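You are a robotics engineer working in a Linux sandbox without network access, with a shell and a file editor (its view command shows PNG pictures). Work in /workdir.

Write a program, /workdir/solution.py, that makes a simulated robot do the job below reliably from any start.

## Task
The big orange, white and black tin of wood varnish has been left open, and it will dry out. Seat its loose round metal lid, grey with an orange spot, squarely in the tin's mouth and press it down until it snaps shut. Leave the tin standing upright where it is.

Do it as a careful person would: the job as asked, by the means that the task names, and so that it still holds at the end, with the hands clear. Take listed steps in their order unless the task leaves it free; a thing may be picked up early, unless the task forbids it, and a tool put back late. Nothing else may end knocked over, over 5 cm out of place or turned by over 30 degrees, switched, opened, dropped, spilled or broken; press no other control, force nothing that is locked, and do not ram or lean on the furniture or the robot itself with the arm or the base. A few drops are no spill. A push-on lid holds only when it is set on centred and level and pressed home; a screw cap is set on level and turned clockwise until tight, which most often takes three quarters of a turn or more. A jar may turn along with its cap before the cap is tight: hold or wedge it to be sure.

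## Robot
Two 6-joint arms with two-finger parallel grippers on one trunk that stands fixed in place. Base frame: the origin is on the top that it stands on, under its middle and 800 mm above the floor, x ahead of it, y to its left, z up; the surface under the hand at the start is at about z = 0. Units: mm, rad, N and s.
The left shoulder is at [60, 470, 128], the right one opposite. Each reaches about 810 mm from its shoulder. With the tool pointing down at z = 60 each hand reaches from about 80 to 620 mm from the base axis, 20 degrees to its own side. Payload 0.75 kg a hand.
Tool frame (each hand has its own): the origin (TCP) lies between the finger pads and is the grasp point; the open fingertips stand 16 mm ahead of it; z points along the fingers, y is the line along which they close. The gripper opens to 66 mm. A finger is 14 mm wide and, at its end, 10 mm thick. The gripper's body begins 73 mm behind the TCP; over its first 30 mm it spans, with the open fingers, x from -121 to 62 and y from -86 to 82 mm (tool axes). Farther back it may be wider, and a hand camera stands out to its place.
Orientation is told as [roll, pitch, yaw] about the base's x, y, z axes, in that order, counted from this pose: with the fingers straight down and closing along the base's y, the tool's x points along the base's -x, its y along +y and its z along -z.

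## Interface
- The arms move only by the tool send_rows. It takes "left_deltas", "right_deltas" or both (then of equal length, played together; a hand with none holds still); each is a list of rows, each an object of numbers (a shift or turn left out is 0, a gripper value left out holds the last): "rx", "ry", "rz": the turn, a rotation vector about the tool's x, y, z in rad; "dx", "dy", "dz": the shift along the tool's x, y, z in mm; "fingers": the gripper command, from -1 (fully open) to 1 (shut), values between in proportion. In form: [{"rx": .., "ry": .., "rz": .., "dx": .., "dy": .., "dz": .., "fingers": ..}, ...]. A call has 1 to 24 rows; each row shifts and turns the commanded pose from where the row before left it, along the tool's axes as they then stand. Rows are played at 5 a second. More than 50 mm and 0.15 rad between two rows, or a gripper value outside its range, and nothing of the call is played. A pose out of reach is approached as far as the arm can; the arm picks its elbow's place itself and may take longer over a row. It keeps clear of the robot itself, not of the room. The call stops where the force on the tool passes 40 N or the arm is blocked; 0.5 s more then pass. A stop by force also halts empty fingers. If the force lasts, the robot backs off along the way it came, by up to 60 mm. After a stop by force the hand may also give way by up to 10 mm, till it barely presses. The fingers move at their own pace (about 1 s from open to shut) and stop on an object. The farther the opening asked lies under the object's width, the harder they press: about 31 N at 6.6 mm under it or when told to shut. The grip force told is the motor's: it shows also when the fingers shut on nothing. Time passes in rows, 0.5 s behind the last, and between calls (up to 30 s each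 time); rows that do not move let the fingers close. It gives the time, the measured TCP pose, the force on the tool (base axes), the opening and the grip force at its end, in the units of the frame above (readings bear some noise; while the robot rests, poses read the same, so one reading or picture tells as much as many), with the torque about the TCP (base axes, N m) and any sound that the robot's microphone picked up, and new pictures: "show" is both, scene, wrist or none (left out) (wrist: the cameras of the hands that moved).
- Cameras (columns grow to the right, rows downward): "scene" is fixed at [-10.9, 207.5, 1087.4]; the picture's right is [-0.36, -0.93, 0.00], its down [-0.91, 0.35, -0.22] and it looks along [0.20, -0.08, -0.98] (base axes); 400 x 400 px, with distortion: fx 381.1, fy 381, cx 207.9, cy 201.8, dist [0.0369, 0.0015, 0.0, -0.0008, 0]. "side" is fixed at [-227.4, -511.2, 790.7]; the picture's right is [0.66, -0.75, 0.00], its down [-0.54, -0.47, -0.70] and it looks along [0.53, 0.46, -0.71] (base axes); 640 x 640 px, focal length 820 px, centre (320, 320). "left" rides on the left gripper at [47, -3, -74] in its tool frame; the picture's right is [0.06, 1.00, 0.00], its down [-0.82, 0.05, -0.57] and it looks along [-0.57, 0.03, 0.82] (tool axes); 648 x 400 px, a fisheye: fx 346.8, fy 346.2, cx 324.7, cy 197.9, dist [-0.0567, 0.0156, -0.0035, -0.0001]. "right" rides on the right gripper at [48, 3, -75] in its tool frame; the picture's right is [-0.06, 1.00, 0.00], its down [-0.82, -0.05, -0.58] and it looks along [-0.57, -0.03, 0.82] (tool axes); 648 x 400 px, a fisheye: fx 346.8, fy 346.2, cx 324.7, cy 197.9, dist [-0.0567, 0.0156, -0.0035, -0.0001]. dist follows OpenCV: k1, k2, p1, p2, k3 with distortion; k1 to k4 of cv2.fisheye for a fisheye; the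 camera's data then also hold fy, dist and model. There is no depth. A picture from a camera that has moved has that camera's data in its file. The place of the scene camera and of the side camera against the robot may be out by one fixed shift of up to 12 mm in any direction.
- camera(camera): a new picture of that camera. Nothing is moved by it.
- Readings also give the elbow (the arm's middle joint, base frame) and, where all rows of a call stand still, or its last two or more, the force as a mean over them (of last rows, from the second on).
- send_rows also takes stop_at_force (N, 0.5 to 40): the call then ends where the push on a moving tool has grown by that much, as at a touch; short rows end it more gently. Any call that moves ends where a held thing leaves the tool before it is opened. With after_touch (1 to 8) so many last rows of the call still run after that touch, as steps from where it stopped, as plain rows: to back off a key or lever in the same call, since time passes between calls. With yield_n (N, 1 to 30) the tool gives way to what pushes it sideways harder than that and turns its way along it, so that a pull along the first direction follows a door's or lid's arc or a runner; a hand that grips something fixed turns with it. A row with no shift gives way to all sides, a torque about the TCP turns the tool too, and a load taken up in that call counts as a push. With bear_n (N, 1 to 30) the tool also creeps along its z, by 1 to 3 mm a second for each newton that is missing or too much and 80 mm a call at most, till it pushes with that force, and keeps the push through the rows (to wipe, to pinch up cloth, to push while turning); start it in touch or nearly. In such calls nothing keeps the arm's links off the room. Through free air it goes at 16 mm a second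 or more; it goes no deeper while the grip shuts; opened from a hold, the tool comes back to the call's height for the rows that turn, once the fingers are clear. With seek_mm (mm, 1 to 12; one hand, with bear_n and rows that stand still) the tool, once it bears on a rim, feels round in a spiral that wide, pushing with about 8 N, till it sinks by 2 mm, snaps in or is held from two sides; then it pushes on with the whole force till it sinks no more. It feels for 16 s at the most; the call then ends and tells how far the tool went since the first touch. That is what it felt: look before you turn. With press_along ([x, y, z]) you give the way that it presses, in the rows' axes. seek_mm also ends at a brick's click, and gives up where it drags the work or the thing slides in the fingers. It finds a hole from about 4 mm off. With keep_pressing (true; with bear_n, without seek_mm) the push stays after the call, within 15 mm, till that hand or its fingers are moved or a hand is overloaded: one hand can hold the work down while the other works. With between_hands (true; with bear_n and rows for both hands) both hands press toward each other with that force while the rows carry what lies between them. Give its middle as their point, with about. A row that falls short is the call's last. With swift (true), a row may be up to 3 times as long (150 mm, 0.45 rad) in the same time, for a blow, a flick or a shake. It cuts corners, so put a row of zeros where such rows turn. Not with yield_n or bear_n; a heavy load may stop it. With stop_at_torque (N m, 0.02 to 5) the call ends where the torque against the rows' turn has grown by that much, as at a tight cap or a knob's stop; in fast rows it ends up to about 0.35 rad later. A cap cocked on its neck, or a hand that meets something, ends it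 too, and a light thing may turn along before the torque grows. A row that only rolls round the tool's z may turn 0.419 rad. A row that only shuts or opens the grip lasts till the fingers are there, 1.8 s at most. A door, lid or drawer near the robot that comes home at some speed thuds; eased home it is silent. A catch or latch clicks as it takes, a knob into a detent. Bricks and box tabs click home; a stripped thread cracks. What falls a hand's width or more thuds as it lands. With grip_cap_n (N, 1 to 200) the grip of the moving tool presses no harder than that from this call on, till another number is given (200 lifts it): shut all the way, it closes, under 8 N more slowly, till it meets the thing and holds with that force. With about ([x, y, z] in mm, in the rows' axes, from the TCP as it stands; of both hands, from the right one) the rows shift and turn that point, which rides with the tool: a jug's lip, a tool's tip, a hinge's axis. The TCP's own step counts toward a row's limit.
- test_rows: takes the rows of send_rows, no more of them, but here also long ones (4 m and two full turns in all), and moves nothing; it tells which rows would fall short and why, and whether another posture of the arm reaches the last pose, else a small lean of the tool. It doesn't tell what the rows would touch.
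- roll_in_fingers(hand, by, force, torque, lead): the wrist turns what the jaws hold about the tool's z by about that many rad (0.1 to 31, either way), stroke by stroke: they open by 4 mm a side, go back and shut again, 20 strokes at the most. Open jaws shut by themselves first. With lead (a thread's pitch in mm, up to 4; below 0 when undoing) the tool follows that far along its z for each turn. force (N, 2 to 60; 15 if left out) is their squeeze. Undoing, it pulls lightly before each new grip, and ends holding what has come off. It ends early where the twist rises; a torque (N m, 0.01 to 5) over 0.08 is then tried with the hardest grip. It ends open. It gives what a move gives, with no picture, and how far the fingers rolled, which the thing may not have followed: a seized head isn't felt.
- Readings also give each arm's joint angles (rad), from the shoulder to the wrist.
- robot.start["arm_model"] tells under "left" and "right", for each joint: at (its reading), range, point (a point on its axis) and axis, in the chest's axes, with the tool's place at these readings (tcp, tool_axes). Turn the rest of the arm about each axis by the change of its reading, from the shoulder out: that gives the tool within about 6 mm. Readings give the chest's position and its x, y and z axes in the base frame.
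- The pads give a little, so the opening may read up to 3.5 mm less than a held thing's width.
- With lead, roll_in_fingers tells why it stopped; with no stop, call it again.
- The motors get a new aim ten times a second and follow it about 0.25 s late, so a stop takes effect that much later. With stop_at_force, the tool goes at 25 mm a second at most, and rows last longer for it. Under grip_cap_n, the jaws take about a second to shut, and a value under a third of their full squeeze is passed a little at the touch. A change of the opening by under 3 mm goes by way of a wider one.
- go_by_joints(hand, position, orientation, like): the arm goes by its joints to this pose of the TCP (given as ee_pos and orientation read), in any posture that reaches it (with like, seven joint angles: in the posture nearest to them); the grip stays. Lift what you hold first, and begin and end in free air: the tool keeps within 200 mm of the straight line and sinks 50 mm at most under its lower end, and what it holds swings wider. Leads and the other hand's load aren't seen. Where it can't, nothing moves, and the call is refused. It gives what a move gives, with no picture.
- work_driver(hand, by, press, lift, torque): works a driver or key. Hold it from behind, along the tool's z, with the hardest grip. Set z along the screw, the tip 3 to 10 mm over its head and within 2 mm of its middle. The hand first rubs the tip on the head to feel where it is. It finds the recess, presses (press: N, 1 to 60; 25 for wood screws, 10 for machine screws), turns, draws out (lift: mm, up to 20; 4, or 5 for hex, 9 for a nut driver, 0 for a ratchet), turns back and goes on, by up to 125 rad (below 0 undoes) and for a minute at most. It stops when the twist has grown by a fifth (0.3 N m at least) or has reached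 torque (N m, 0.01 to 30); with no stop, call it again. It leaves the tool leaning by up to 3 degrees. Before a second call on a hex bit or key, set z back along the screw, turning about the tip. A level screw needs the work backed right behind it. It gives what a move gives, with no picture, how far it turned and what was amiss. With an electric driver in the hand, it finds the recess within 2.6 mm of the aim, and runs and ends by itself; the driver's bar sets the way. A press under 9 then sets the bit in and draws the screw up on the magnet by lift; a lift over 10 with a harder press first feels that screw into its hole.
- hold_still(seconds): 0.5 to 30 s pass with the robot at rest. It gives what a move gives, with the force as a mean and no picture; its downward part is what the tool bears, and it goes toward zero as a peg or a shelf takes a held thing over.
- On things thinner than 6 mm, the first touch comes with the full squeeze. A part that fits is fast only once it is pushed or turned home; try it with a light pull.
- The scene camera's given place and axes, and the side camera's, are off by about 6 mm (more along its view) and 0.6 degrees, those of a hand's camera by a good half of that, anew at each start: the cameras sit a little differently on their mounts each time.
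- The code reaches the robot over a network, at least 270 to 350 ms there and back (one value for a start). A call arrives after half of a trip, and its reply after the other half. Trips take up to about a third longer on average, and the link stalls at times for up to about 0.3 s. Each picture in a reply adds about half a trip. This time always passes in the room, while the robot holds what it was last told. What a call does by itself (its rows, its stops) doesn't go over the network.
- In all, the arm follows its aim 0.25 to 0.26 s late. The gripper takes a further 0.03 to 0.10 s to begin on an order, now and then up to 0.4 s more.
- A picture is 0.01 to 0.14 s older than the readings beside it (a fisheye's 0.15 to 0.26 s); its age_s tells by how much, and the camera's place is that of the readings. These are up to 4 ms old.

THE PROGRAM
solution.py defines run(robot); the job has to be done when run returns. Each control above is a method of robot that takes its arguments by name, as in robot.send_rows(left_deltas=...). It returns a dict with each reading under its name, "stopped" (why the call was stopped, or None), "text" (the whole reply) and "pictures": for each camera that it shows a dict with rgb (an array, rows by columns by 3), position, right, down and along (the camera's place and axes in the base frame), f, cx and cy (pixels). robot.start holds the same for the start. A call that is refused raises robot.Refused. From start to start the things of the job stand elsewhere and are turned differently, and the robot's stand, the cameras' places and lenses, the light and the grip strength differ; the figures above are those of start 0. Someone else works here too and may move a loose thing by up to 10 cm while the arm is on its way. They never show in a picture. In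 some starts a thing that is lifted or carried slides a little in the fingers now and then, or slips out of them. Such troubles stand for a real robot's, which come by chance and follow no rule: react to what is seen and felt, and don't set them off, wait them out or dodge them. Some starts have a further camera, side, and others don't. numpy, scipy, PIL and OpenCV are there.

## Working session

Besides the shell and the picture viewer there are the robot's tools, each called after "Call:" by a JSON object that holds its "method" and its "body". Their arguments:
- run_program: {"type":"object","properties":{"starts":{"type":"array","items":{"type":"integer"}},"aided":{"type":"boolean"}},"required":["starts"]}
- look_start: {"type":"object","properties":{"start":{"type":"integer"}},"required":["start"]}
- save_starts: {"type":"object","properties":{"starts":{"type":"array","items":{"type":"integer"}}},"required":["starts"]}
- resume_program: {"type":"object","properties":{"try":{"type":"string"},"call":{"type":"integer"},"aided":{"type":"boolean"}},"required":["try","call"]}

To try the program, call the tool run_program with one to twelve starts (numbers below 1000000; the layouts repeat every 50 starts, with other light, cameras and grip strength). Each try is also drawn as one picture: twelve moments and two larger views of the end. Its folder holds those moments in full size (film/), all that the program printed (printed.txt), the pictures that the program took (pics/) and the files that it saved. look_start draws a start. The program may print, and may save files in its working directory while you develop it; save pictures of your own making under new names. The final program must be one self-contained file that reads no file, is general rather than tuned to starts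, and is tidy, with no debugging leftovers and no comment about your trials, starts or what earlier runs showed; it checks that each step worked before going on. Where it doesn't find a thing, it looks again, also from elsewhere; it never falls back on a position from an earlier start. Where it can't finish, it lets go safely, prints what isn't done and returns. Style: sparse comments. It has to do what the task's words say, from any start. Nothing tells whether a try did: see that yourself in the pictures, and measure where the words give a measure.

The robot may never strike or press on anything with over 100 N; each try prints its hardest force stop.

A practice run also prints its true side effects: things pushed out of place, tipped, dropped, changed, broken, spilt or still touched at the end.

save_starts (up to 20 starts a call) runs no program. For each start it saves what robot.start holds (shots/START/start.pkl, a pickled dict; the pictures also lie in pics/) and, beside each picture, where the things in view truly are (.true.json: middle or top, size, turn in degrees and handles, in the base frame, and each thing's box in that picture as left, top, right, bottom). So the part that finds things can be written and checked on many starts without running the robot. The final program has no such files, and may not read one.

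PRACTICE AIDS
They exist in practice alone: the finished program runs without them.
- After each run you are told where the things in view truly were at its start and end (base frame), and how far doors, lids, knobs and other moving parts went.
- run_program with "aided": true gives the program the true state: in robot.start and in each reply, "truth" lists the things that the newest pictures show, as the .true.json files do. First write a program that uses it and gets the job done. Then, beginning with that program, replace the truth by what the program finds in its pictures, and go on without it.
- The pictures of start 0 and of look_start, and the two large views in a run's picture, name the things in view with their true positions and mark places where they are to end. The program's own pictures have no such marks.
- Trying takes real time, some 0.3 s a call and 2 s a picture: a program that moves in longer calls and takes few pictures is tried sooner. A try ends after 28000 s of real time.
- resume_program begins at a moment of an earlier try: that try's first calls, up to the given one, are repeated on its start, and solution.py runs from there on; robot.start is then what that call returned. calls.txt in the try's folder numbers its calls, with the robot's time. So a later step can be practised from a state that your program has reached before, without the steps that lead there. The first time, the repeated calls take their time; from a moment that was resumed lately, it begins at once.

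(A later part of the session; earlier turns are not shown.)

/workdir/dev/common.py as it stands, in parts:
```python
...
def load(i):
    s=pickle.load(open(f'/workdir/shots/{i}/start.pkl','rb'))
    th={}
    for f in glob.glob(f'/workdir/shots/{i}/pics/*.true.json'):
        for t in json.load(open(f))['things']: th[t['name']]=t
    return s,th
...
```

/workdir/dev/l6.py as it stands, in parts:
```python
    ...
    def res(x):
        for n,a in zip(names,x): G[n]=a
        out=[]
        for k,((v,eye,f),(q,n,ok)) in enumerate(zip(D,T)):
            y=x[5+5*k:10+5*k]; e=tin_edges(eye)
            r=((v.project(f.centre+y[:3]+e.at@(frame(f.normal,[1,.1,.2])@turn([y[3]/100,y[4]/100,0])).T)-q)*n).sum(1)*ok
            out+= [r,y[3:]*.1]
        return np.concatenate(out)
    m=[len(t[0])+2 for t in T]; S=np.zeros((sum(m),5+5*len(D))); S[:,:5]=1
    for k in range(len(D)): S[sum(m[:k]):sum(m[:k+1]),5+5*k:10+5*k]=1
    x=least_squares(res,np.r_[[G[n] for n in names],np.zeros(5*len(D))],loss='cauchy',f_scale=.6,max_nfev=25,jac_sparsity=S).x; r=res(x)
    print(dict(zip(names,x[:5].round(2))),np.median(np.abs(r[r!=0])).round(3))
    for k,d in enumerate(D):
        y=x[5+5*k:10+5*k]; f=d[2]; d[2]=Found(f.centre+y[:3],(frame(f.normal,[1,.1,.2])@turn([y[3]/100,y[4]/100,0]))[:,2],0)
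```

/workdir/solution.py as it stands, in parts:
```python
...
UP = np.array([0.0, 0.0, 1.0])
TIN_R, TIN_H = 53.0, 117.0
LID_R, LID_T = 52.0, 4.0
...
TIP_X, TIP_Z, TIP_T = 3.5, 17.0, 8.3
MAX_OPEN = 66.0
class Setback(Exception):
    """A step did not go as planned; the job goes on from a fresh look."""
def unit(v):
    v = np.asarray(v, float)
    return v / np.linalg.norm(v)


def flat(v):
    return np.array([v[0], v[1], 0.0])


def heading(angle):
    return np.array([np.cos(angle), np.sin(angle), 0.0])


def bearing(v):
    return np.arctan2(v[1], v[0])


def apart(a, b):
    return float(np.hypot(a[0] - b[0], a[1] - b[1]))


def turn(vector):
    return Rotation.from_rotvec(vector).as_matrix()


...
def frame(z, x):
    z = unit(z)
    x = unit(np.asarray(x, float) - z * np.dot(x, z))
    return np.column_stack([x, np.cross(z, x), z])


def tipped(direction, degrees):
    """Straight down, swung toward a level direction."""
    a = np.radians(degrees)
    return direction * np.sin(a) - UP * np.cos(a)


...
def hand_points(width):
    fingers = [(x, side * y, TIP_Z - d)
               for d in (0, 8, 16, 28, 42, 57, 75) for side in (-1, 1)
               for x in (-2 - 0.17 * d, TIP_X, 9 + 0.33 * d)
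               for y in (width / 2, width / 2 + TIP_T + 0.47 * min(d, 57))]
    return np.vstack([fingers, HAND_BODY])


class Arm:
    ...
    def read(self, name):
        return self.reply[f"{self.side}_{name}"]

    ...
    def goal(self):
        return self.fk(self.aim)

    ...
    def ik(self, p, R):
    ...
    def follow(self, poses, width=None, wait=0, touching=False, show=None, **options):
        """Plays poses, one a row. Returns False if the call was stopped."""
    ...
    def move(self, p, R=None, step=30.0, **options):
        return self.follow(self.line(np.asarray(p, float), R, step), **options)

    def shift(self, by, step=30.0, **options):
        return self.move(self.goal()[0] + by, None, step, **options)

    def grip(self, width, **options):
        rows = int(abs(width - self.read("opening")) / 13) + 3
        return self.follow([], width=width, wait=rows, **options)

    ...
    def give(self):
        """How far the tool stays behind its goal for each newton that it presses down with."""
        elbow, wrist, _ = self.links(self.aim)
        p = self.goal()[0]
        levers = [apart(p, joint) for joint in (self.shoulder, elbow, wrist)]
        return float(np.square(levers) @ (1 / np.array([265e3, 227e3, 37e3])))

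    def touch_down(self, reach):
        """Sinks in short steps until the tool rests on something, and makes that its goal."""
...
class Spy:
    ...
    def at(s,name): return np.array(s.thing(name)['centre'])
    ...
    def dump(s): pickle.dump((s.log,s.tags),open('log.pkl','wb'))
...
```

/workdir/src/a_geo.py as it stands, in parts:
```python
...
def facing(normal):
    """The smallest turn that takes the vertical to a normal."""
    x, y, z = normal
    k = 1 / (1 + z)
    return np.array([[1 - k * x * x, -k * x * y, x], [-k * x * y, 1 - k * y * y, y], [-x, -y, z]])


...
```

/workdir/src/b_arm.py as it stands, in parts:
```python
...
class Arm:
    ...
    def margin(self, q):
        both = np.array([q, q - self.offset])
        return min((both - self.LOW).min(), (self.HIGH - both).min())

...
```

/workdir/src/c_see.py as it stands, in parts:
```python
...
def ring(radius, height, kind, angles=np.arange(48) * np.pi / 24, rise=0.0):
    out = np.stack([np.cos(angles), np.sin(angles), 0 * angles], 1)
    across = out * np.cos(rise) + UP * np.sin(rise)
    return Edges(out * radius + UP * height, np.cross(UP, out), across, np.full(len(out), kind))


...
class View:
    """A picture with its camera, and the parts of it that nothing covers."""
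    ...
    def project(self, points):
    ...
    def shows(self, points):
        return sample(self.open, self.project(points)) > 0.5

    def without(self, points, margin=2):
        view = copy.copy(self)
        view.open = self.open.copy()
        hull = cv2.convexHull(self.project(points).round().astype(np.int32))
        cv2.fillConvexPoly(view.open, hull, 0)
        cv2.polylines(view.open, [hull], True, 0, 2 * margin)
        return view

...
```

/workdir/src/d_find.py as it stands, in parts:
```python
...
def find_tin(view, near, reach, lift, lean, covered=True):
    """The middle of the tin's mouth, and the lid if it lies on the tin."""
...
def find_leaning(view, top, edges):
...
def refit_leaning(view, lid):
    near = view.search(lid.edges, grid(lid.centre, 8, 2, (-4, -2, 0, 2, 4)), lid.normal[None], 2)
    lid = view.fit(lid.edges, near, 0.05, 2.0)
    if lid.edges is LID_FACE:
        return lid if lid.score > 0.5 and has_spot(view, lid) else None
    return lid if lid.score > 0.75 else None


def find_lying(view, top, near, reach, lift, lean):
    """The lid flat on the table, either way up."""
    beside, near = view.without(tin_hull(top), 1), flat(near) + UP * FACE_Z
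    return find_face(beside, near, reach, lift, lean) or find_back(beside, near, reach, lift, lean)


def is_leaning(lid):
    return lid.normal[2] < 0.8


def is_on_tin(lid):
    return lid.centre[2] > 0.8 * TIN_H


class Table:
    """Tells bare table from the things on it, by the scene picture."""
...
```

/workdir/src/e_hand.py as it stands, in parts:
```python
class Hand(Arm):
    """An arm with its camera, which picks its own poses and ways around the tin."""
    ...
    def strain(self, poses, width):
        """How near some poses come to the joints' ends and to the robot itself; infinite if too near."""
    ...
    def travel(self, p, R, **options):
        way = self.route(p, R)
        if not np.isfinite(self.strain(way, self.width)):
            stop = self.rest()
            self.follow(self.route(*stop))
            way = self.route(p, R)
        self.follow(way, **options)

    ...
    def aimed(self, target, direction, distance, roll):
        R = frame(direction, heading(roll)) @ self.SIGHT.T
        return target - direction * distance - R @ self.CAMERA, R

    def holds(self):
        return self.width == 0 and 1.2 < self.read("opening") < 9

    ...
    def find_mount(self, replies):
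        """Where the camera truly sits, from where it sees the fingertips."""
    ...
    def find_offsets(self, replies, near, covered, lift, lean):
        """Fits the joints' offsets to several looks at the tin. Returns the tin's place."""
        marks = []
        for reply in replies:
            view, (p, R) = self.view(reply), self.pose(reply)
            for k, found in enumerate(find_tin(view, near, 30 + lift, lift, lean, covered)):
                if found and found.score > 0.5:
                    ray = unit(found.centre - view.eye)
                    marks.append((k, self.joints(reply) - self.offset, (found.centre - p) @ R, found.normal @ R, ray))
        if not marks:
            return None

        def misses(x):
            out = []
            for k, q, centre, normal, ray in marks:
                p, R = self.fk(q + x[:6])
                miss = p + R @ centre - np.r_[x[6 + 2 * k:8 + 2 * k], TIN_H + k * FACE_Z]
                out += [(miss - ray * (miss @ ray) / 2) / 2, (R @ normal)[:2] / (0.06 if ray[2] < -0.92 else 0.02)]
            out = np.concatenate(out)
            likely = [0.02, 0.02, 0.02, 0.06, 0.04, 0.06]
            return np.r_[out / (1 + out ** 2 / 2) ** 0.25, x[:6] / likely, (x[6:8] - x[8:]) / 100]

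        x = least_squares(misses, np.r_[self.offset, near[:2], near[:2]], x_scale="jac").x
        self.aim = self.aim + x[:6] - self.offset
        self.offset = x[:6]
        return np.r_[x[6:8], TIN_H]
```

```bash
cd /workdir/src; cat > f_job.py <<'EOF'
def tin_room(points, top):
    """How far the nearest of some points is from the tin."""
    points = points.reshape(-1, 3) - top
    return np.maximum(np.hypot(points[:, 0], points[:, 1]) - TIN_R, points[:, 2]).min()


def held_at(point, place, R):
    """The pose that has a point of the tool at a place."""
    return place - R @ point, R


class Lever:
    """Poses for raising a flat lid about its foot, the edge that rests against the tin."""

    WIDTH = 38.0
    OUTER, BETWEEN, INNER = WIDTH / 2 + TIP_T, 0.0, -WIDTH / 2
    SPAN = 2 * LID_R

    def __init__(self, tin, toward, side):
        self.toward, self.side = toward, side
        self.foot = flat(tin) - toward * (TIN_R + 0.5)

    def pose(self, rise, lean, reach=SPAN, part=OUTER, push=0.0):
        R = frame(tipped(self.toward, lean), self.side * np.cross(UP, self.toward))
        place = self.foot + self.toward * push + reach * tipped(-self.toward, 90 + rise)
        return held_at(TIP + [0, self.side * part, 0], place, R)

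    def arc(self, rises):
        """The outer corner of one finger pushes all the way, so that the lid stays clamped."""
        knots = [0, 2, 15, 30, 45, 60]
        columns = [-4, -4, -4, -4, 5, 25], [104, 104, 104, 104, 103, 102], [7, 9, 14, 18, 19, 19]
        poses = []
        for rise in rises:
            lean, reach, push = (np.interp(rise, knots, column) for column in columns)
            poses.append(self.pose(rise, lean, reach, push=push))
        return poses

    def outline(self):
        return [self.pose(0, -4, self.SPAN + 15), self.pose(45, 5, push=19), self.pose(82, 48, push=15),
                self.pose(48, 44, self.SPAN - 22, self.INNER, 15)]

    def corner(self, pose, part=OUTER):
        return pose[0] + pose[1] @ (TIP + [0, self.side * part, 0]) - self.foot


class Job:
    BITE = 22.0  # how far the fingers reach in over the lid's edge

    def __init__(self, robot):
        self.robot = robot
        self.arm = Hand(robot, "right")
        self.dice = np.random.default_rng(0)
        self.setbacks = 0
        self.tin = self.home = self.table = self.hint = None
        self.scene_shift = np.zeros(3)
        self.touched = False
        self.spot_side = 1

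    def cost(self, poses, width):
        cost = self.arm.strain(poses, width)
        if np.isfinite(cost) and self.table:
            points = self.arm.points(poses, width).reshape(-1, 3)
            cost += max(0, 20 - self.table.room(points[points[:, 2] < 20])) / 4
            cost += max(0, 10 - self.table.room(points[points[:, 2] < 60])) / 8
        return cost + 0.1 * np.linalg.norm(self.arm.ik(*poses[0]) - self.arm.aim)

    def best(self, plans, purpose):
        """The cheapest of some (cost, plan) pairs; after setbacks the choice varies."""
        plans = [(cost + 0.15 * self.setbacks * self.dice.random(), plan) for cost, plan in plans if np.isfinite(cost)]
        if not plans:
            raise Setback(f"no way to {purpose}")
        return min(plans, key=lambda pair: pair[0])[1]

    def scene(self):
        return View(self.robot.camera(camera="scene")["pictures"]["scene"], self.scene_shift)

    def look(self, target, direction, distance, across=None):
        plans = []
        for roll in np.radians(np.arange(0, 360, 20)):
            pose = self.arm.aimed(target, direction, distance, roll)
            askew = 0 if across is None else abs(heading(roll) @ across) / 50
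            plans.append((self.cost([pose], MAX_OPEN) + askew, pose))
        self.arm.travel(*self.best(plans, "look"), width=MAX_OPEN, wait=2, show="wrist")
        return self.arm.view()

    def look_down(self):
        other = self.tin if self.hint is None else self.hint
        return self.look(flat(self.tin + other) / 2 + UP * 60, -UP, 300, flat(other - self.tin))

    def look_from(self, azimuth, slant=35):
        return self.look(flat(self.tin) + UP * 70, tipped(-heading(np.radians(azimuth)), slant), 280)

    def note_tin(self, centre):
        """A move that the robot can't have caused gives the tin a new home."""
        centre = flat(centre) + UP * TIN_H
        if self.home is not None and apart(centre, self.tin) > (45 if self.touched else 10):
            self.home = self.home + centre - self.tin
        self.tin, self.touched = centre, False

    def scan(self):
        """With the hand out of the way, finds the tin, a hint of the lid and the bare table."""
        self.arm.travel(*self.arm.rest())
        view, middle = self.scene(), np.array([250, -100, TIN_H])
        tin = find_tin(view, middle, 400, 1, 0.01, False)[0] or find_tin(view, middle, 400, 1, 0.01)[0]
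        places = [np.array([x, y, TIN_H]) for x in (170, 380) for y in (-250, -70, 110)]
        while not tin and places:
            place = places.pop(0)
            tin = find_tin(self.look(place, -UP, 300), place, 160, 36, 0.1)[0]
        if not tin:
            raise Setback("the tin is nowhere to be seen")
        self.note_tin(tin.centre)
        lid = find_lying(view, self.tin, self.tin, 320, 1, 0.01)
        self.hint = lid.centre if lid else None
        self.table = Table(view, self.tin, lid)

    def prepare(self):
        """Clears the other hand away, and calibrates the working arm on the tin."""
        other, arm = Hand(self.robot, "left"), self.arm
        other.travel(*other.rest())
        self.scan()
        covered = bool(find_tin(self.look_down(), self.tin, 66, 36, 0.1)[1])
        replies = [arm.reply]
        for azimuth in (-75, -15, 45):
            self.look_from(azimuth)
            replies.append(arm.reply)
        arm.find_mount(replies)
        tin = self.tin
        for lift, lean in ((36, 0.1), (24, 0.05), (12, 0.03)):
            tin, spread = arm.find_offsets(replies, tin, covered, lift, lean)
        if spread > 4 + self.setbacks:
            raise Setback("the looks at the tin don't agree")
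        self.scene_shift = self.scene_shift + tin - self.tin
        self.hint = None if self.hint is None else self.hint + tin - self.tin
        self.table.view.eye = self.table.view.eye + tin - self.tin
        self.tin = self.home = tin

    def survey(self):
        """A fresh look at the tin and the lid. Returns the lid."""
        for again in (False, True):
            if again:
                self.scan()
            view = self.look_down()
            tin, lid = find_tin(view, self.tin, 110, 12, 0.04)
            if not tin:
                continue
            self.note_tin(tin.centre)
            lid = lid or find_lying(view, tin.centre, tin.centre, 280, 12, 0.02)
            if lid:
                lid = lid._replace(centre=flat(lid.centre) + UP * (FACE_Z + TIN_H * is_on_tin(lid)))
            lid = lid or self.look_around()
            if lid:
                self.hint = lid.centre
                return lid
        raise Setback("the lid is nowhere to be seen")

    def look_around(self):
        for azimuth in (-20, 50, -85, 110, -150):
            try:
                view = self.look_from(azimuth, 45)
            except Setback:
                continue
            tin = find_tin(view, self.tin, 25, 12, 0.04, False)[0]
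            top = tin.centre if tin else self.tin
            lid = (find_leaning(view, top, LID_FACE) or find_lying(view, top, top, 280, 12, 0.02)
                   or find_leaning(view, top, LID_BACK))
            if lid:
                return lid._replace(centre=lid.centre + self.tin - top)
        return None

    def look_close(self, lid, pose, width):
        """Finds the lid once more from the posture that will touch it."""
        self.arm.travel(*pose, width=width, wait=2, show="wrist")
        view = self.arm.view()
        if is_leaning(lid):
            found = refit_leaning(view, lid)
        else:
            found = (find_face if lid.edges is LID_FACE else find_back)(view, lid.centre, 20, 12, 0.02)
        if not found:
            raise Setback("the lid isn't where it was")
        return found

    def levers(self, azimuth):
        for side in (1, -1):
            lever = Lever(self.tin, -heading(azimuth), side)
            yield self.cost(lever.outline(), Lever.WIDTH), lever

    def round_tin(self, lid, azimuth):
        """The way for a flat lid's middle to a place next to the tin."""
        start, away = bearing(lid.centre - self.tin), apart(lid.centre, self.tin)
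        swing = (azimuth - start + np.pi) % (2 * np.pi) - np.pi
        steps = np.linspace(0, 1, int((abs(swing) * 130 + abs(away - 110)) / 8) + 2)
        bulge = min(1, abs(swing)) * max(0, 130 - away)
        return [flat(self.tin) + heading(start + swing * s) * (away + (110 - away) * s + bulge * np.sin(np.pi * s))
                for s in steps], swing

    def take_flat(self, lid):
        """Raises the lid where it lies if that is a good place for it, or else draws it to one."""
        start, away = bearing(lid.centre - self.tin), apart(lid.centre, self.tin)
        plans = []
        for azimuth in start + np.radians(np.arange(-170, 180, 10)):
            way, swing = self.round_tin(lid, azimuth)
            cost, lever = min(self.levers(azimuth), key=lambda pair: pair[0])
            ready = abs(swing) < 0.01 and away < 122
            if not ready:
                room = self.table.room(np.array(way[1:])) - LID_R
                cost += 1 + abs(swing) + np.clip(8 - room, 0, 30) / 6
            plans.append((cost, (ready, lever, way)))
        ready, lever, way = self.best(plans, "raise the lid")
        if ready:
            self.raise_flat(lid, lever)
        else:
            self.drag([place + UP * LID_T for place in way], 5)
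            self.hint = way[-1]

    def drag(self, way, force):
        """Presses the shut fingers on a thing and draws it along a way."""
        arm, plans = self.arm, []
        outs = [unit(flat(place - self.tin)) for place in way] if way[0][2] < TIN_H else [heading(0)] * len(way)
        for lean in (0, 12, 24):
            for roll in np.radians(np.arange(0, 360, 30)):
                turns = [frame(tipped(-out, lean), turn(UP * roll) @ out) for out in outs]
                poses = [held_at(TIP, place, R) for place, R in zip(way, turns)]
                poses = [(p + UP * (way[0][2] - low), R)
                         for (p, R), low in zip(poses, arm.points(poses, 0)[..., 2].min(1))]
                if way[0][2] > TIN_H or tin_room(arm.points(poses, 0), self.tin) > 12:
                    plans.append((self.cost(poses[::4] + poses[-1:], 0) + lean / 40, poses))
        poses = self.best(plans, "draw it along")
        arm.travel(poses[0][0] + UP * 25, poses[0][1], width=0)
        arm.shift(-UP * 17, step=10)
        arm.touch_down(25)
        sink = arm.goal()[0][2] - poses[0][0][2] - max(2.5, force * arm.give())
        self.touched = True
        arm.follow([(p + UP * sink, R) for p, R in poses], touching=True)
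        arm.shift(UP * 30, step=10)

    def raise_flat(self, lid, lever):
        """Swings the lid up against the tin, lets it sink back onto the other finger and grips it."""
        arm = self.arm
        landing = apart(lid.centre, self.tin) - TIN_R + LID_R + 8
        p, R = lever.pose(0, -4, landing)
        fix = self.look_close(lid, (p + UP * 50, R), Lever.WIDTH).centre - lid.centre
        lever.foot = lever.foot + fix
        arm.move(p + fix + UP * 6, R, step=12)
        arm.touch_down(20)
        lever.foot[2] += lever.corner(arm.pose())[2]
        self.touched = True
        arm.move(*lever.arc([0])[0], step=4, touching=True)
        arm.follow(lever.arc(np.interp(np.arange(1, 13), [0, 4, 8, 12], [0, 2, 15, 30])), touching=True)
        corner = lever.corner(arm.pose())
        slid = corner @ lever.toward + np.sqrt(Lever.SPAN ** 2 - corner[2] ** 2) + 1.5
        arm.follow(lever.arc(np.linspace(32.5, 60, 12)), touching=True)
        lever.foot = lever.foot + lever.toward * slid
        reach = np.linalg.norm(lever.corner(arm.pose()))
        arm.follow([lever.pose(60 + 22 * s, 25 + 21 * s, reach - 2.5) for s in np.arange(1, 9) / 8], touching=True)
        between = lever.corner(arm.goal(), Lever.BETWEEN)
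        rise = np.degrees(np.arctan2(between[2], -between @ lever.toward))
        arm.move(*lever.pose(rise, 48, reach - 1, Lever.BETWEEN), step=4, wait=2, touching=True)
        arm.move(*lever.pose(48, 44, reach - self.BITE, Lever.INNER), step=5, touching=True)
        arm.move(*lever.pose(48, 42, reach - self.BITE, Lever.BETWEEN), step=5, width=0, wait=4, touching=True)
        self.lift(UP * 40 - lever.toward * 30, lever.side if lid.edges is LID_FACE else -lever.side)

    def pinch_pose(self, lid, angle, flip, out):
        across = unit(np.cross(UP, lid.normal))
        edge = across * np.cos(angle) + np.cross(lid.normal, across) * np.sin(angle)
        place = lid.centre + lid.normal * (out - 1) + edge * (LID_R - self.BITE + 2)
        return held_at(TIP, place, frame(-edge, flip * np.cross(lid.normal, edge)))

    def take_leaning(self, lid):
        """Pinches a leaning lid by its side, where the tin curves away behind it."""
        arm, width, plans = self.arm, 24, []
        for angle in np.radians(np.arange(15, 170, 7.5)):
            for flip in (1, -1):
                for out in (4, 5.5, 7):
                    p, R = self.pinch_pose(lid, angle, flip, out)
                    poses = [(p - R[:, 2] * 45 + lid.normal * 70, R), (p - R[:, 2] * 40, R), (p, R)]
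                    points = arm.points(poses, width)
                    room = tin_room(points, self.tin)
                    if room > 0 and points[..., 2].min() > 25:
                        cost = self.cost(poses, width) + max(0, 6 - room) / 2 + (out - 4) / 3
                        plans.append((cost, (poses[0], angle, flip, out)))
        viewpoint, angle, flip, out = self.best(plans, "pinch the lid")
        lid = self.look_close(lid, viewpoint, width)
        p, R = self.pinch_pose(lid, angle, flip, out)
        arm.move(p - R[:, 2] * 40, R, step=15)
        arm.move(p - R[:, 2] * 28, R, step=6)
        self.touched = True
        arm.move(p, R, step=5, touching=True)
        arm.move(*self.pinch_pose(lid, angle, flip, 1), width=0, wait=4, touching=True)
        side = np.sign(R[:, 1] @ lid.normal)
        self.lift(UP * 25 + flat(lid.normal) * 30, side if lid.edges is LID_FACE else -side)

    def lift(self, by, spot_side):
        self.arm.shift(by, step=8, wait=1)
        if not self.arm.holds():
            raise Setback("the fingers didn't get the lid")
        self.spot_side = spot_side
        self.arm.load = self.held_lid(TIP + [0, 0, LID_R - self.BITE])

    @staticmethod
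    def held_lid(middle):
        return middle + ring(LID_R, 0, ANY).at[:, [0, 2, 1]]

    def lay_pose(self, top, out, pitch, middle):
        """Holds the lid just over the rim, as near the middle as the lower finger allows."""
        z = tipped(-out, 90 - pitch)
        R = frame(z, self.spot_side * np.cross(UP, z))
        for offset in range(10, 50):
            dip = (offset ** 2 + LID_R ** 2 - MOUTH_R ** 2) / (2 * offset) * np.tan(np.radians(pitch))
            pose = held_at(middle, top + out * offset + UP * (dip + LID_T / 2 + 3), R)
            if min(tin_room(pose[0] + hand_points(width) @ R.T, top) for width in (4, 20, 36)) > 4:
                break
        return pose

    def lay(self):
        """Lays the held lid on the tin, spot up and jutting out toward the hand."""
        arm, plans = self.arm, []
        middle = arm.load.mean(0)
        for azimuth in np.radians(np.arange(0, 360, 15)):
            for pitch in (13, 17, 21):
                p, R = self.lay_pose(self.tin, heading(azimuth), pitch, middle)
                poses = [(p + heading(azimuth) * 55 + UP * 25, R), (p, R)]
                plans.append((self.cost(poses, 54) + pitch / 8, (poses[0], heading(azimuth), pitch)))
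        hover, out, pitch = self.best(plans, "lay the lid on")
        arm.travel(*hover, wait=2, show="wrist")
        p, R = arm.pose()
        tin = find_tin(arm.view().without(p + arm.load @ R.T, 6), self.tin, 60, 12, 0.04, False)[0]
        if not tin or not arm.holds():
            raise Setback("the tin isn't where it was")
        self.note_tin(tin.centre)
        p, R = self.lay_pose(tin.centre, out, pitch, middle)
        arm.move(p + UP * 14, R, step=12)
        self.touched = True
        arm.move(p, R, step=4, touching=True)
        arm.load = arm.load[:0]
        for width in (20, 38, 56):
            arm.grip(width)
        arm.shift(out * 40, step=8)
        self.hint = None

    def centre(self, lid):
        """The open fingers push the lid until they meet the tin, and so square it with the rim."""
        arm, plans = self.arm, []
        meet = np.sqrt(TIN_R ** 2 - (MAX_OPEN / 2) ** 2)
        offset = apart(lid.centre, self.tin)
        for swerve in (0, -0.3, 0.3):
            out = heading(bearing(lid.centre - self.tin) + swerve)
            for flip, lead in ((1, -4.0), (-1, 13.0)):
                p, R = held_at([lead, 0, TIP_Z], self.tin + out * meet - UP * 11, frame(-UP, flip * out))
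                poses = [(p + out * (offset + 14) + UP * 55, R), (p + out * (offset + 14), R), (p - out * 3, R)]
                plans.append((self.cost(poses, MAX_OPEN) + 4 * abs(swerve) + 0.7 * (flip < 0), poses))
        hover, start, end = self.best(plans, "centre the lid")
        fix = self.look_close(lid, hover, MAX_OPEN).centre - lid.centre
        arm.move(start[0] + fix, step=12)
        self.touched = True
        arm.move(end[0] + fix, step=3, wait=1, touching=True)
        arm.shift(unit(start[0] - end[0]) * 14, step=4)
        self.hint = None

    def press(self, lid):
        arm = self.arm
        poses = [held_at(TIP, lid.centre + UP * 25, frame(-UP, heading(roll))) for roll in np.arange(12) * np.pi / 6]
        arm.travel(*self.best([(self.cost([pose], 0), pose) for pose in poses], "press the lid"), width=0)
        arm.shift(-UP * 17, step=10)
        arm.touch_down(25)
        rest = arm.goal()[0]
        self.touched = True
        for force in (8, 14, 20, 26, 32):
            arm.move(rest - UP * force * arm.give(), step=2, wait=1, touching=True)
            if self.snapped():
                break
        arm.move(rest + UP * 25, step=6)
        if not self.snapped():
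            raise Setback("the lid didn't snap")

    def snapped(self):
        return "snap" in self.arm.heard

    def step(self):
        """Does the next thing that the job needs. Returns True when nothing is left to do."""
        if self.home is None:
            self.prepare()
        if self.arm.holds() and len(self.arm.load):
            self.lay()
            return False
        self.arm.load = self.arm.load[:0]
        lid = self.survey()
        if is_leaning(lid):
            self.take_leaning(lid)
        elif not is_on_tin(lid):
            self.take_flat(lid)
        elif not self.snapped():
            self.centre(lid) if apart(lid.centre, self.tin) > 2.5 else self.press(lid)
        elif apart(self.tin, self.home) > 8:
            back = self.home - self.tin
            start = lid.centre - unit(back) * 20
            self.drag([start + back * s for s in np.linspace(0, 1, 10)], 16)
        else:
            return True
        return False

    def do(self):
        done = False
        for _ in range(24):
            try:
                done = self.step()
            except Setback as setback:
                print(f"Setback: {setback}")
                self.setbacks += 1
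                self.arm.shift(-self.arm.goal()[1][:, 2] * 40, step=10)
            if done or self.setbacks > 3:
                break
        self.arm.travel(*self.arm.rest())
        print("The lid is shut." if done else "Not done.")


def run(robot):
    Job(robot).do()
EOF
python3 - <<'EOF'
def sub(p,a,b):
    s=open(p).read(); assert s.count(a)==1,(p,a,s.count(a)); open(p,'w').write(s.replace(a,b))
sub('e_hand.py',"Returns the tin's place.","Returns the tin's place, and their spread in mm.")
sub('e_hand.py',"""        if not marks:
            return None
""","""        if len(marks) < 2:
            raise Setback("the hand's camera doesn't find the tin")
""")
sub('e_hand.py',"""        def misses(x):
            out = []""","""        def misses(x):
            out = []""")
sub('e_hand.py',"""            out = np.concatenate(out)
            likely = [0.02, 0.02, 0.02, 0.06, 0.04, 0.06]
            return np.r_[out / (1 + out ** 2 / 2) ** 0.25, x[:6] / likely, (x[6:8] - x[8:]) / 100]

        x = least_squares(misses,""","""            return np.concatenate(out)

        def errors(x):
            out, likely = misses(x), [0.02, 0.02, 0.02, 0.06, 0.04, 0.06]
            return np.r_[out / (1 + out ** 2 / 2) ** 0.25, x[:6] / likely, (x[6:8] - x[8:]) / 100]

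        x = least_squares(errors,""")
sub('e_hand.py',"return np.r_[x[6:8], TIN_H]","return np.r_[x[6:8], TIN_H], 2 * np.linalg.norm(misses(x).reshape(-1, 5)[:, :3], axis=1).max()")
EOF
cd ../dev; cat > spy.py <<'EOF'


import pickle, time, traceback
np.set_printoptions(precision=1, suppress=True, linewidth=200)
class Spy:
    def __init__(s,r): s.r=r; s.start=r.start; s.Refused=r.Refused; s.log=[r.start]; s.tags=[]
    def __getattr__(s,n):
        def f(*a,**k):
            rep=getattr(s.r,n)(*a,**k); s.log.append(rep)
            if rep.get('stopped'): print('STOP',len(s.log)-1,rep['stopped'][:140])
            if rep.get('heard'): print('HEARD',len(s.log)-1,rep['heard'])
            return rep
        return f
    def thing(s,name):
        for rep in s.log[::-1]:
            for t in (rep.get('truth') or []):
                if t['name']==name: return t
def _wrap(name):
    f=getattr(Job,name)
    def g(self,*a,**k):
        b=self.robot; n0=len(b.log); r=None
        st=(self.arm.offset.copy(),self.arm.mount.copy(),self.tin,self.scene_shift.copy())
        try:
            r=f(self,*a,**k); return r
        finally:
            b.tags.append((name,n0,len(b.log)-1,st)); m=''
            T,L=b.thing('wood varnish tin'),b.thing('lid')
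            if name=='prepare': m='off %s'%np.degrees(self.arm.offset)
            if name=='survey' and r:
                m='%s %s t%.0f home %s'%('F' if r.edges is LID_FACE else 'B',r.centre-flat(self.tin),np.degrees(np.arccos(r.normal[2])),(self.tin-self.home)[:2])
                if T and L: m+=' | %s t%d'%(np.array(L['centre'])-flat(T['centre']),L['tilt'])
            if name=='look_close' and r: m='fix %s %.2f'%(r.centre-a[0].centre,r.score)
            if name in('raise_flat','take_leaning'): m='open %.1f'%self.arm.read('opening')
            print(name,len(b.log)-1,m)
    setattr(Job,name,g)
for _n in ('prepare','survey','look_close','drag','raise_flat','take_leaning','lay','centre','press'): _wrap(_n)
_run=run
def run(robot):
    b=Spy(robot)
    try: _run(b)
    except Exception: traceback.print_exc(limit=-4); print(traceback.format_exc(limit=-4))
    pickle.dump((b.log,b.tags),open('log.pkl','wb'))
EOF
cat > b.sh <<'EOF'
#!/bin/bash
# b.sh [extra dev files]: builds solution.py from src/ plus dev extras
cd /workdir/dev; cat ../src/[a-z]_*.py "$@" > /workdir/solution.py; python3 -m py_compile /workdir/solution.py
EOF
chmod +x b.sh; ./b.sh spy.py
cat > lib.py <<'EOF'
from common import *
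import time
for f in sorted(glob.glob('../src/[a-z]_*.py')): exec(open(f).read())
np.set_printoptions(precision=1, suppress=True, linewidth=200)
STARTS=(1,4,6,13,16,19,24,25,44,49)
class Rb:
    def __init__(s,start): s.start=start
def draw(im,v,e,f,col,k=1):
    P=f.centre+e.at@facing(f.normal).T
    for u,ok in zip(v.project(P),v.shows(P)):
        if ok: cv2.circle(im,tuple(int(round((a+.5)*k-.5)) for a in u),1,col,-1)
def lidnormal(t,tin):
    if t['tilt']<5 or t['tilt']>175: return UP
    u=unit(flat(np.array(t['centre'])-tin)); a=np.radians(t['tilt']); return u*np.sin(a)+UP*np.cos(a)
EOF
cat > p1.py <<'EOF'
from lib import *
# offline plans for every layout
class Stop(Exception): pass
import sys
LEAN={1:(-3,74,67),5:(33,-63,70),25:(61,13,82),29:(7,-74,66),43:(49,-37,83),13:(49,-40,82),14:(45,55,72),20:(50,52,70),45:(62,-5,83)}
for i in [int(a) for a in sys.argv[1:]] or range(50):
    s,th=load(i); J=Job(Rb(s)); v=View(s['pictures']['scene']); t=flat(th['wood varnish tin']['centre'])+UP*117
    if i in(6,8,22,44,49): continue
    f,_=find_tin(v,t,40,1,.01,False); v=View(s['pictures']['scene'],t-f.centre); J.tin=t
    lid=find_lying(v,t,t,250,1,.01); J.table=Table(v,t,lid); J.arm.aim=J.arm.ik(*J.arm.aimed(flat(t),-UP,360,3.))
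    t0=time.time(); costs=[]
    ob=J.best
    def best(plans,purpose):
        plans=list(plans); r=ob(plans,purpose); c=min(p[0] for p in plans)
        if purpose=='raise the lid': print('az %.0f D %.0f -> az %.0f side %d %s cost %.1f'%(np.degrees(bearing(lid.centre-t)),apart(lid.centre,t),np.degrees(bearing(-r[1].toward)),r[1].side,'ready' if r[0] else 'drag',c),end=' | ')
        elif purpose=='draw it along': print('drag cost %.1f lean %.0f'%(c,np.degrees(np.arccos(-r[0][1][2,2]))),end=' | ')
        elif purpose=='pinch the lid': print('pinch cost %.1f angle %.0f flip %d out %.1f'%(c,np.degrees(r[1]),r[2],r[3]),end=' | ')
        else: print(purpose,'cost %.1f az %.0f pitch %d'%(c,np.degrees(bearing(r[1])),r[2]),end=' | ')
        return r
    J.best=best
    def stop(*a,**k): raise Stop
    J.arm.travel=stop
    print(i,end=' ')
    try:
        if i in LEAN:
            x,y,ti=LEAN[i]; u=unit([x,y,0]); a=np.radians(ti); n=u*np.sin(a)+UP*np.cos(a)
            J.take_leaning(Found(flat(t)+u*(53+52*np.cos(a))+UP*52*np.sin(a)+n*3,n,1,LID_FACE))
        else: J.take_flat(lid)
    except Stop: pass
    except Setback as e: print(e,end=' | ')
    J.arm.load=J.held_lid(TIP+[0,0,30])
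    for J.spot_side in (1,-1):
        try: J.lay()
        except Stop: pass
        except Setback as e: print(e,end=' | ')
    print('%.1fs'%(time.time()-t0))
EOF
python3 p1.py
```

```text
0 az 4 D 134 -> az 4 side -1 drag cost 1.2 | drag cost 0.4 lean 12 | lay the lid on cost 1.9 az -45 pitch 13 | lay the lid on cost 2.0 az -30 pitch 13 | 0.9s
1 pinch cost 5.8 angle 38 flip -1 out 7.0 | lay the lid on cost 2.1 az -75 pitch 13 | lay the lid on cost 2.2 az 180 pitch 13 | 0.8s
2 az 11 D 153 -> az 11 side -1 drag cost 1.3 | drag cost 0.4 lean 12 | lay the lid on cost 1.9 az -45 pitch 13 | lay the lid on cost 1.8 az -45 pitch 13 | 0.9s
3 az 2 D 121 -> az 2 side -1 ready cost 0.2 | lay the lid on cost 1.9 az -45 pitch 13 | lay the lid on cost 2.1 az -30 pitch 13 | 0.9s
4 az 38 D 160 -> az 8 side -1 drag cost 1.9 | drag cost 0.4 lean 12 | lay the lid on cost 1.9 az -45 pitch 13 | lay the lid on cost 1.8 az -45 pitch 13 | 1.0s
5 no way to pinch the lid | lay the lid on cost 1.9 az -45 pitch 13 | lay the lid on cost 1.8 az -45 pitch 13 | 0.8s
7 az -50 D 131 -> az -50 side 1 drag cost 1.2 | drag cost 0.5 lean 12 | lay the lid on cost 2.2 az -45 pitch 13 | lay the lid on cost 2.3 az -165 pitch 13 | 0.9s
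9 az -56 D 138 -> az -76 side 1 drag cost 1.5 | drag cost 0.5 lean 12 | lay the lid on cost 1.9 az -45 pitch 13 | lay the lid on cost 1.8 az -45 pitch 13 | 0.9s
10 az -61 D 140 -> az -61 side 1 drag cost 1.2 | drag cost 0.5 lean 12 | lay the lid on cost 1.9 az -30 pitch 13 | lay the lid on cost 1.8 az -30 pitch 13 | 0.9s
11 az -55 D 137 -> az -75 side 1 drag cost 1.5 | drag cost 0.4 lean 12 | lay the lid on cost 1.9 az -45 pitch 13 | lay the lid on cost 1.8 az -45 pitch 13 | 0.9s
12 az -13 D 143 -> az -13 side 1 drag cost 1.2 | drag cost 0.4 lean 12 | lay the lid on cost 1.9 az -30 pitch 13 | lay the lid on cost 1.8 az -30 pitch 13 | 0.9s
13 no way to pinch the lid | lay the lid on cost 1.9 az -45 pitch 13 | lay the lid on cost 1.8 az -45 pitch 13 | 0.7s
14 pinch cost 3.9 angle 150 flip 1 out 7.0 | lay the lid on cost 1.9 az -60 pitch 13 | lay the lid on cost 1.9 az -165 pitch 13 | 0.8s
15 az 71 D 117 -> az 31 side -1 drag cost 3.1 | drag cost 0.4 lean 12 | lay the lid on cost 1.9 az -60 pitch 13 | lay the lid on cost 1.8 az -165 pitch 13 | 1.0s
16 az -37 D 139 -> az -7 side 1 drag cost 1.7 | drag cost 0.4 lean 12 | lay the lid on cost 1.9 az -45 pitch 13 | lay the lid on cost 1.8 az -45 pitch 13 | 1.0s
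17 az -53 D 119 -> az -53 side 1 ready cost 0.2 | lay the lid on cost 1.9 az -45 pitch 13 | lay the lid on cost 1.8 az -45 pitch 13 | 0.8s
18 az 0 D 111 -> az 0 side -1 ready cost 0.2 | lay the lid on cost 2.1 az -45 pitch 13 | lay the lid on cost 2.5 az -30 pitch 13 | 0.8s
19 az 2 D 140 -> az 2 side -1 drag cost 1.2 | drag cost 0.4 lean 12 | lay the lid on cost 2.3 az -45 pitch 13 | lay the lid on cost 2.7 az -15 pitch 13 | 0.9s
20 pinch cost 3.8 angle 150 flip 1 out 7.0 | lay the lid on cost 1.9 az -60 pitch 13 | lay the lid on cost 2.0 az -165 pitch 13 | 1.1s
21 az -32 D 134 -> az -32 side 1 drag cost 1.2 | drag cost 0.6 lean 12 | lay the lid on cost 2.5 az -45 pitch 13 | lay the lid on cost 2.7 az -165 pitch 13 | 1.0s
23 az -11 D 147 -> az -11 side 1 drag cost 1.3 | drag cost 0.4 lean 12 | lay the lid on cost 1.9 az -45 pitch 13 | lay the lid on cost 1.8 az -45 pitch 13 | 1.0s
24 az 89 D 121 -> az 89 side -1 ready cost 1.3 | lay the lid on cost 1.9 az -75 pitch 13 | lay the lid on cost 1.8 az -165 pitch 13 | 0.8s
25 pinch cost 5.5 angle 158 flip 1 out 7.0 | lay the lid on cost 1.9 az -45 pitch 13 | lay the lid on cost 2.2 az -165 pitch 13 | 0.7s
26 az -30 D 141 -> az -30 side 1 drag cost 1.2 | drag cost 0.5 lean 12 | lay the lid on cost 2.6 az -30 pitch 13 | lay the lid on cost 2.7 az -165 pitch 13 | 0.9s
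27 az -72 D 107 -> az -72 side 1 ready cost 0.2 | lay the lid on cost 1.9 az -45 pitch 13 | lay the lid on cost 1.8 az -45 pitch 13 | 0.7s
28 az -18 D 109 -> az -18 side 1 ready cost 0.2 | lay the lid on cost 1.9 az -45 pitch 13 | lay the lid on cost 2.2 az -165 pitch 13 | 0.8s
29 no way to pinch the lid | lay the lid on cost 1.9 az -45 pitch 13 | lay the lid on cost 1.8 az -45 pitch 13 | 0.7s
30 az -68 D 158 -> az -68 side 1 drag cost 1.2 | drag cost 0.5 lean 12 | lay the lid on cost 1.9 az -30 pitch 13 | lay the lid on cost 1.9 az -45 pitch 13 | 0.8s
31 az 8 D 159 -> az 8 side -1 drag cost 1.2 | drag cost 0.4 lean 12 | lay the lid on cost 1.9 az -45 pitch 13 | lay the lid on cost 2.3 az -165 pitch 13 | 0.8s
32 az -72 D 134 -> az -72 side 1 drag cost 1.2 | drag cost 0.5 lean 12 | lay the lid on cost 1.9 az -30 pitch 13 | lay the lid on cost 1.9 az -45 pitch 13 | 0.8s
33 az -76 D 148 -> az -76 side 1 drag cost 1.2 | drag cost 0.5 lean 12 | lay the lid on cost 1.9 az -30 pitch 13 | lay the lid on cost 1.9 az -45 pitch 13 | 0.8s
34 az -87 D 150 -> az -87 side 1 drag cost 1.2 | drag cost 0.5 lean 12 | lay the lid on cost 1.9 az -45 pitch 13 | lay the lid on cost 1.8 az -45 pitch 13 | 0.8s
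35 az -59 D 135 -> az -59 side 1 drag cost 1.2 | drag cost 0.5 lean 12 | lay the lid on cost 1.9 az -30 pitch 13 | lay the lid on cost 1.9 az -45 pitch 13 | 0.8s
36 az -74 D 136 -> az -74 side 1 drag cost 1.2 | drag cost 0.5 lean 12 | lay the lid on cost 1.9 az -45 pitch 13 | lay the lid on cost 1.9 az -60 pitch 13 | 0.9s
37 az -13 D 149 -> az -73 side 1 drag cost 2.2 | drag cost 0.4 lean 12 | lay the lid on cost 1.9 az -45 pitch 13 | lay the lid on cost 1.8 az -45 pitch 13 | 0.9s
38 az -43 D 153 -> az -43 side 1 drag cost 1.2 | drag cost 0.5 lean 12 | lay the lid on cost 2.0 az -45 pitch 13 | lay the lid on cost 2.5 az -30 pitch 13 | 0.9s
39 az -24 D 139 -> az -24 side 1 drag cost 1.2 | drag cost 0.5 lean 12 | lay the lid on cost 2.7 az -30 pitch 13 | lay the lid on cost 2.9 az -165 pitch 13 | 0.8s
40 az 65 D 115 -> az 25 side -1 drag cost 2.9 | drag cost 0.4 lean 12 | lay the lid on cost 1.9 az -60 pitch 13 | lay the lid on cost 1.8 az -165 pitch 13 | 0.9s
41 az 35 D 128 -> az 15 side -1 drag cost 1.5 | drag cost 0.4 lean 12 | lay the lid on cost 1.9 az -45 pitch 13 | lay the lid on cost 2.2 az -30 pitch 13 | 0.9s
42 az -29 D 138 -> az -29 side 1 drag cost 1.2 | drag cost 0.5 lean 12 | lay the lid on cost 2.6 az -30 pitch 13 | lay the lid on cost 2.7 az -165 pitch 13 | 0.9s
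43 no way to pinch the lid | lay the lid on cost 1.9 az -45 pitch 13 | lay the lid on cost 1.8 az -45 pitch 13 | 1.1s
45 no way to pinch the lid | lay the lid on cost 1.9 az -45 pitch 13 | lay the lid on cost 1.8 az -45 pitch 13 | 0.9s
46 az -37 D 148 -> az -37 side 1 drag cost 1.2 | drag cost 0.4 lean 12 | lay the lid on cost 2.2 az -45 pitch 13 | lay the lid on cost 2.6 az -165 pitch 13 | 0.8s
47 az -55 D 164 -> az -55 side 1 drag cost 1.2 | drag cost 0.7 lean 12 | lay the lid on cost 1.9 az -45 pitch 13 | lay the lid on cost 2.2 az -45 pitch 13 | 0.8s
48 az -92 D 158 -> az -82 side 1 drag cost 1.4 | drag cost 0.5 lean 12 | lay the lid on cost 1.9 az -45 pitch 13 | lay the lid on cost 1.8 az -45 pitch 13 | 0.8s
```

```bash
cd /workdir/dev; cat > p2.py <<'EOF'
from lib import *
LEAN={1:(-3,74,67),5:(33,-63,70),25:(61,13,82),29:(7,-74,66),43:(49,-37,83),13:(49,-40,82),14:(45,55,72),20:(50,52,70),45:(62,-5,83)}
for i,(x,y,ti) in LEAN.items():
    s,th=load(i); J=Job(Rb(s)); t=flat(th['wood varnish tin']['centre'])+UP*117; J.tin=t
    u=unit([x,y,0]); a=np.radians(ti); n=u*np.sin(a)+UP*np.cos(a)
    lid=Found(flat(t)+u*(53+52*np.cos(a))+UP*52*np.sin(a)+n*3,n,1,LID_FACE)
    print(i,t[:2],ti)
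    for ang in (15,22,30,37,45,52,60,120,128,135,143,150,158,165):
        m=''
        for flip in (1,-1):
            p,R=J.pinch_pose(lid,np.radians(ang),flip,5)
            ps=[(p-R[:,2]*45+n*70,R),(p-R[:,2]*40,R),(p,R)]
            P=J.arm.points(ps,24); x_,y_,z_=P.reshape(-1,3).T
            e=J.arm.points([(p-R[:,2]*17,R)],24)
            mg=min(J.arm.margin(J.arm.ik(*q)) for q in ps)
            gap=(np.hypot(x_,y_)-np.where(z_<110,55,30)).min()
            if mg>0 and gap>10: m+=' f%+d mg %.2f gap %3.0f low %3.0f entry %.1f in %.1f |'%(flip,mg,gap,z_.min(),tin_room(e,t),tin_room(P,t))
        if m: print('   ',ang,m)
EOF
python3 p2.py
```

```text
1 [ 204. -254.] 67
    22  f+1 mg 0.59 gap  21 low -19 entry 14.6 in 6.2 |
    30  f+1 mg 0.54 gap  32 low   3 entry 10.0 in 1.8 |
    37  f+1 mg 0.51 gap  42 low  24 entry 4.7 in -3.6 | f-1 mg 0.11 gap  46 low  56 entry 6.0 in -0.7 |
    45  f+1 mg 0.49 gap  55 low  47 entry -3.0 in -10.7 | f-1 mg 0.29 gap  59 low  60 entry -0.4 in -7.1 |
    52  f+1 mg 0.48 gap  68 low  63 entry -11.1 in -17.4 | f-1 mg 0.48 gap  72 low  63 entry -7.6 in -13.5 |
    60  f+1 mg 0.49 gap  84 low  66 entry -15.1 in -22.0 | f-1 mg 0.48 gap  88 low  66 entry -13.4 in -19.0 |
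    120  f+1 mg 0.09 gap 215 low  66 entry -13.4 in -19.0 | f-1 mg 0.71 gap 215 low  66 entry -15.1 in -22.0 |
    128  f+1 mg 0.05 gap 217 low  63 entry -7.6 in -13.5 | f-1 mg 0.57 gap 217 low  63 entry -11.1 in -17.4 |
    135  f+1 mg 0.02 gap 219 low  60 entry -0.4 in -7.1 | f-1 mg 0.46 gap 219 low  47 entry -3.0 in -10.7 |
    143  f+1 mg 0.00 gap 221 low  56 entry 6.0 in -0.7 | f-1 mg 0.33 gap 221 low  24 entry 4.7 in -3.6 |
    150  f-1 mg 0.23 gap 223 low   3 entry 10.0 in 1.8 |
    158  f-1 mg 0.11 gap 224 low -19 entry 14.6 in 6.2 |
    165  f-1 mg 0.00 gap 225 low -38 entry 17.9 in 9.3 |
5 [181.  38.] 70
25 [ 115. -180.] 82
    45  f+1 mg 0.11 gap  26 low  56 entry -3.0 in -11.3 | f-1 mg 0.09 gap  29 low  68 entry -1.7 in -8.8 |
    52  f+1 mg 0.24 gap  35 low  71 entry -8.4 in -13.5 | f-1 mg 0.09 gap  38 low  71 entry -6.8 in -13.8 |
    60  f+1 mg 0.38 gap  38 low  74 entry -11.2 in -16.8 | f-1 mg 0.10 gap  38 low  74 entry -10.5 in -15.7 |
    120  f+1 mg 0.43 gap 154 low  74 entry -10.5 in -15.7 | f-1 mg 0.43 gap 184 low  74 entry -11.2 in -16.8 |
    128  f+1 mg 0.41 gap 176 low  71 entry -6.8 in -13.8 | f-1 mg 0.42 gap 191 low  71 entry -8.4 in -13.5 |
    135  f+1 mg 0.39 gap 194 low  68 entry -1.7 in -8.8 | f-1 mg 0.38 gap 194 low  56 entry -3.0 in -11.3 |
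    143  f+1 mg 0.32 gap 197 low  64 entry 2.5 in -4.9 | f-1 mg 0.31 gap 197 low  30 entry 2.4 in -6.1 |
    150  f+1 mg 0.27 gap 200 low  55 entry 5.5 in -2.5 | f-1 mg 0.27 gap 200 low   9 entry 5.5 in -3.0 |
    158  f+1 mg 0.09 gap 202 low  38 entry 8.6 in -0.5 | f-1 mg 0.24 gap 202 low -16 entry 8.6 in -0.5 |
    165  f-1 mg 0.25 gap 204 low -36 entry 11.0 in 0.9 |
29 [200. -12.] 66
43 [153. -29.] 83
    120  f+1 mg 0.52 gap  69 low  75 entry -10.5 in -15.8 | f-1 mg 0.38 gap  69 low  75 entry -11.2 in -16.9 |
    128  f+1 mg 0.39 gap  70 low  72 entry -6.8 in -13.8 | f-1 mg 0.39 gap  72 low  72 entry -8.3 in -13.6 |
    135  f+1 mg 0.29 gap  65 low  69 entry -1.8 in -9.0 | f-1 mg 0.28 gap  68 low  56 entry -3.0 in -11.4 |
    143  f+1 mg 0.25 gap  64 low  65 entry 2.2 in -5.3 | f-1 mg 0.26 gap  66 low  31 entry 2.2 in -6.3 |
    150  f+1 mg 0.32 gap  63 low  56 entry 5.2 in -2.9 | f-1 mg 0.30 gap  65 low   9 entry 5.2 in -3.4 |
    158  f+1 mg 0.21 gap  63 low  38 entry 8.3 in -1.0 | f-1 mg 0.20 gap  64 low -15 entry 8.3 in -1.0 |
    165  f+1 mg 0.12 gap  67 low  23 entry 10.5 in 0.4 | f-1 mg 0.14 gap  64 low -36 entry 10.5 in 0.4 |
13 [ 131. -101.] 82
    52  f+1 mg 0.07 gap 111 low  71 entry -8.4 in -13.5 | f-1 mg 0.03 gap 109 low  71 entry -6.8 in -13.8 |
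    60  f+1 mg 0.23 gap 105 low  74 entry -11.2 in -16.8 | f-1 mg 0.03 gap 103 low  74 entry -10.5 in -15.7 |
    120  f+1 mg 0.55 gap 101 low  74 entry -10.5 in -15.7 | f-1 mg 0.45 gap 103 low  74 entry -11.2 in -16.8 |
    128  f+1 mg 0.47 gap 106 low  71 entry -6.8 in -13.8 | f-1 mg 0.46 gap 108 low  71 entry -8.4 in -13.5 |
    135  f+1 mg 0.36 gap 111 low  68 entry -1.7 in -8.8 | f-1 mg 0.34 gap 114 low  56 entry -3.0 in -11.3 |
    143  f+1 mg 0.22 gap 117 low  64 entry 2.5 in -4.9 | f-1 mg 0.20 gap 121 low  30 entry 2.4 in -6.1 |
    150  f+1 mg 0.11 gap 115 low  55 entry 5.5 in -2.5 | f-1 mg 0.09 gap 118 low   9 entry 5.5 in -3.0 |
14 [ 158. -190.] 72
    120  f+1 mg 0.69 gap 172 low  69 entry -13.2 in -19.3 | f-1 mg 0.70 gap 199 low  69 entry -14.9 in -19.3 |
    128  f+1 mg 0.56 gap 197 low  66 entry -7.3 in -13.5 | f-1 mg 0.79 gap 203 low  66 entry -9.4 in -16.4 |
    135  f+1 mg 0.42 gap 206 low  63 entry -0.9 in -7.7 | f-1 mg 0.80 gap 206 low  50 entry -2.9 in -10.8 |
    143  f+1 mg 0.30 gap 210 low  59 entry 4.9 in -2.2 | f-1 mg 0.81 gap 210 low  26 entry 4.1 in -4.3 |
    150  f+1 mg 0.21 gap 213 low  52 entry 8.8 in 1.5 | f-1 mg 0.72 gap 213 low   5 entry 8.7 in 0.2 |
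    158  f+1 mg 0.13 gap 215 low  35 entry 12.6 in 4.7 | f-1 mg 0.61 gap 215 low -18 entry 12.6 in 4.1 |
    165  f+1 mg 0.08 gap 217 low  21 entry 15.5 in 7.0 | f-1 mg 0.51 gap 217 low -37 entry 15.5 in 6.7 |
20 [ 141. -183.] 70
    120  f+1 mg 0.58 gap 158 low  68 entry -13.3 in -19.2 | f-1 mg 0.58 gap 185 low  68 entry -15.0 in -21.4 |
    128  f+1 mg 0.57 gap 183 low  65 entry -7.4 in -13.5 | f-1 mg 0.69 gap 189 low  65 entry -11.0 in -16.2 |
    135  f+1 mg 0.40 gap 193 low  62 entry -0.7 in -7.5 | f-1 mg 0.70 gap 193 low  49 entry -3.0 in -10.7 |
    143  f+1 mg 0.25 gap 196 low  58 entry 5.4 in -1.6 | f-1 mg 0.72 gap 196 low  25 entry 4.3 in -4.0 |
    150  f+1 mg 0.15 gap 199 low  51 entry 9.5 in 2.2 | f-1 mg 0.76 gap 199 low   4 entry 9.2 in 0.8 |
    158  f+1 mg 0.06 gap 202 low  35 entry 13.4 in 5.7 | f-1 mg 0.69 gap 202 low -19 entry 13.4 in 5.1 |
    165  f-1 mg 0.59 gap 204 low -38 entry 16.5 in 7.7 |
45 [117. -78.] 83
    60  f+1 mg 0.03 gap  52 low  75 entry -11.2 in -16.9 |
    120  f+1 mg 0.30 gap  99 low  75 entry -10.5 in -15.8 | f-1 mg 0.14 gap 103 low  75 entry -11.2 in -16.9 |
    128  f+1 mg 0.10 gap 112 low  72 entry -6.8 in -13.8 | f-1 mg 0.08 gap 117 low  72 entry -8.3 in -13.6 |
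    143  f+1 mg 0.11 gap 131 low  65 entry 2.2 in -5.3 | f-1 mg 0.13 gap 128 low  31 entry 2.2 in -6.3 |
    150  f+1 mg 0.04 gap 135 low  56 entry 5.2 in -2.9 | f-1 mg 0.26 gap 133 low   9 entry 5.2 in -3.4 |
    158  f-1 mg 0.18 gap 137 low -15 entry 8.3 in -1.0 |
    165  f-1 mg 0.15 gap 139 low -36 entry 10.5 in 0.4 |
```

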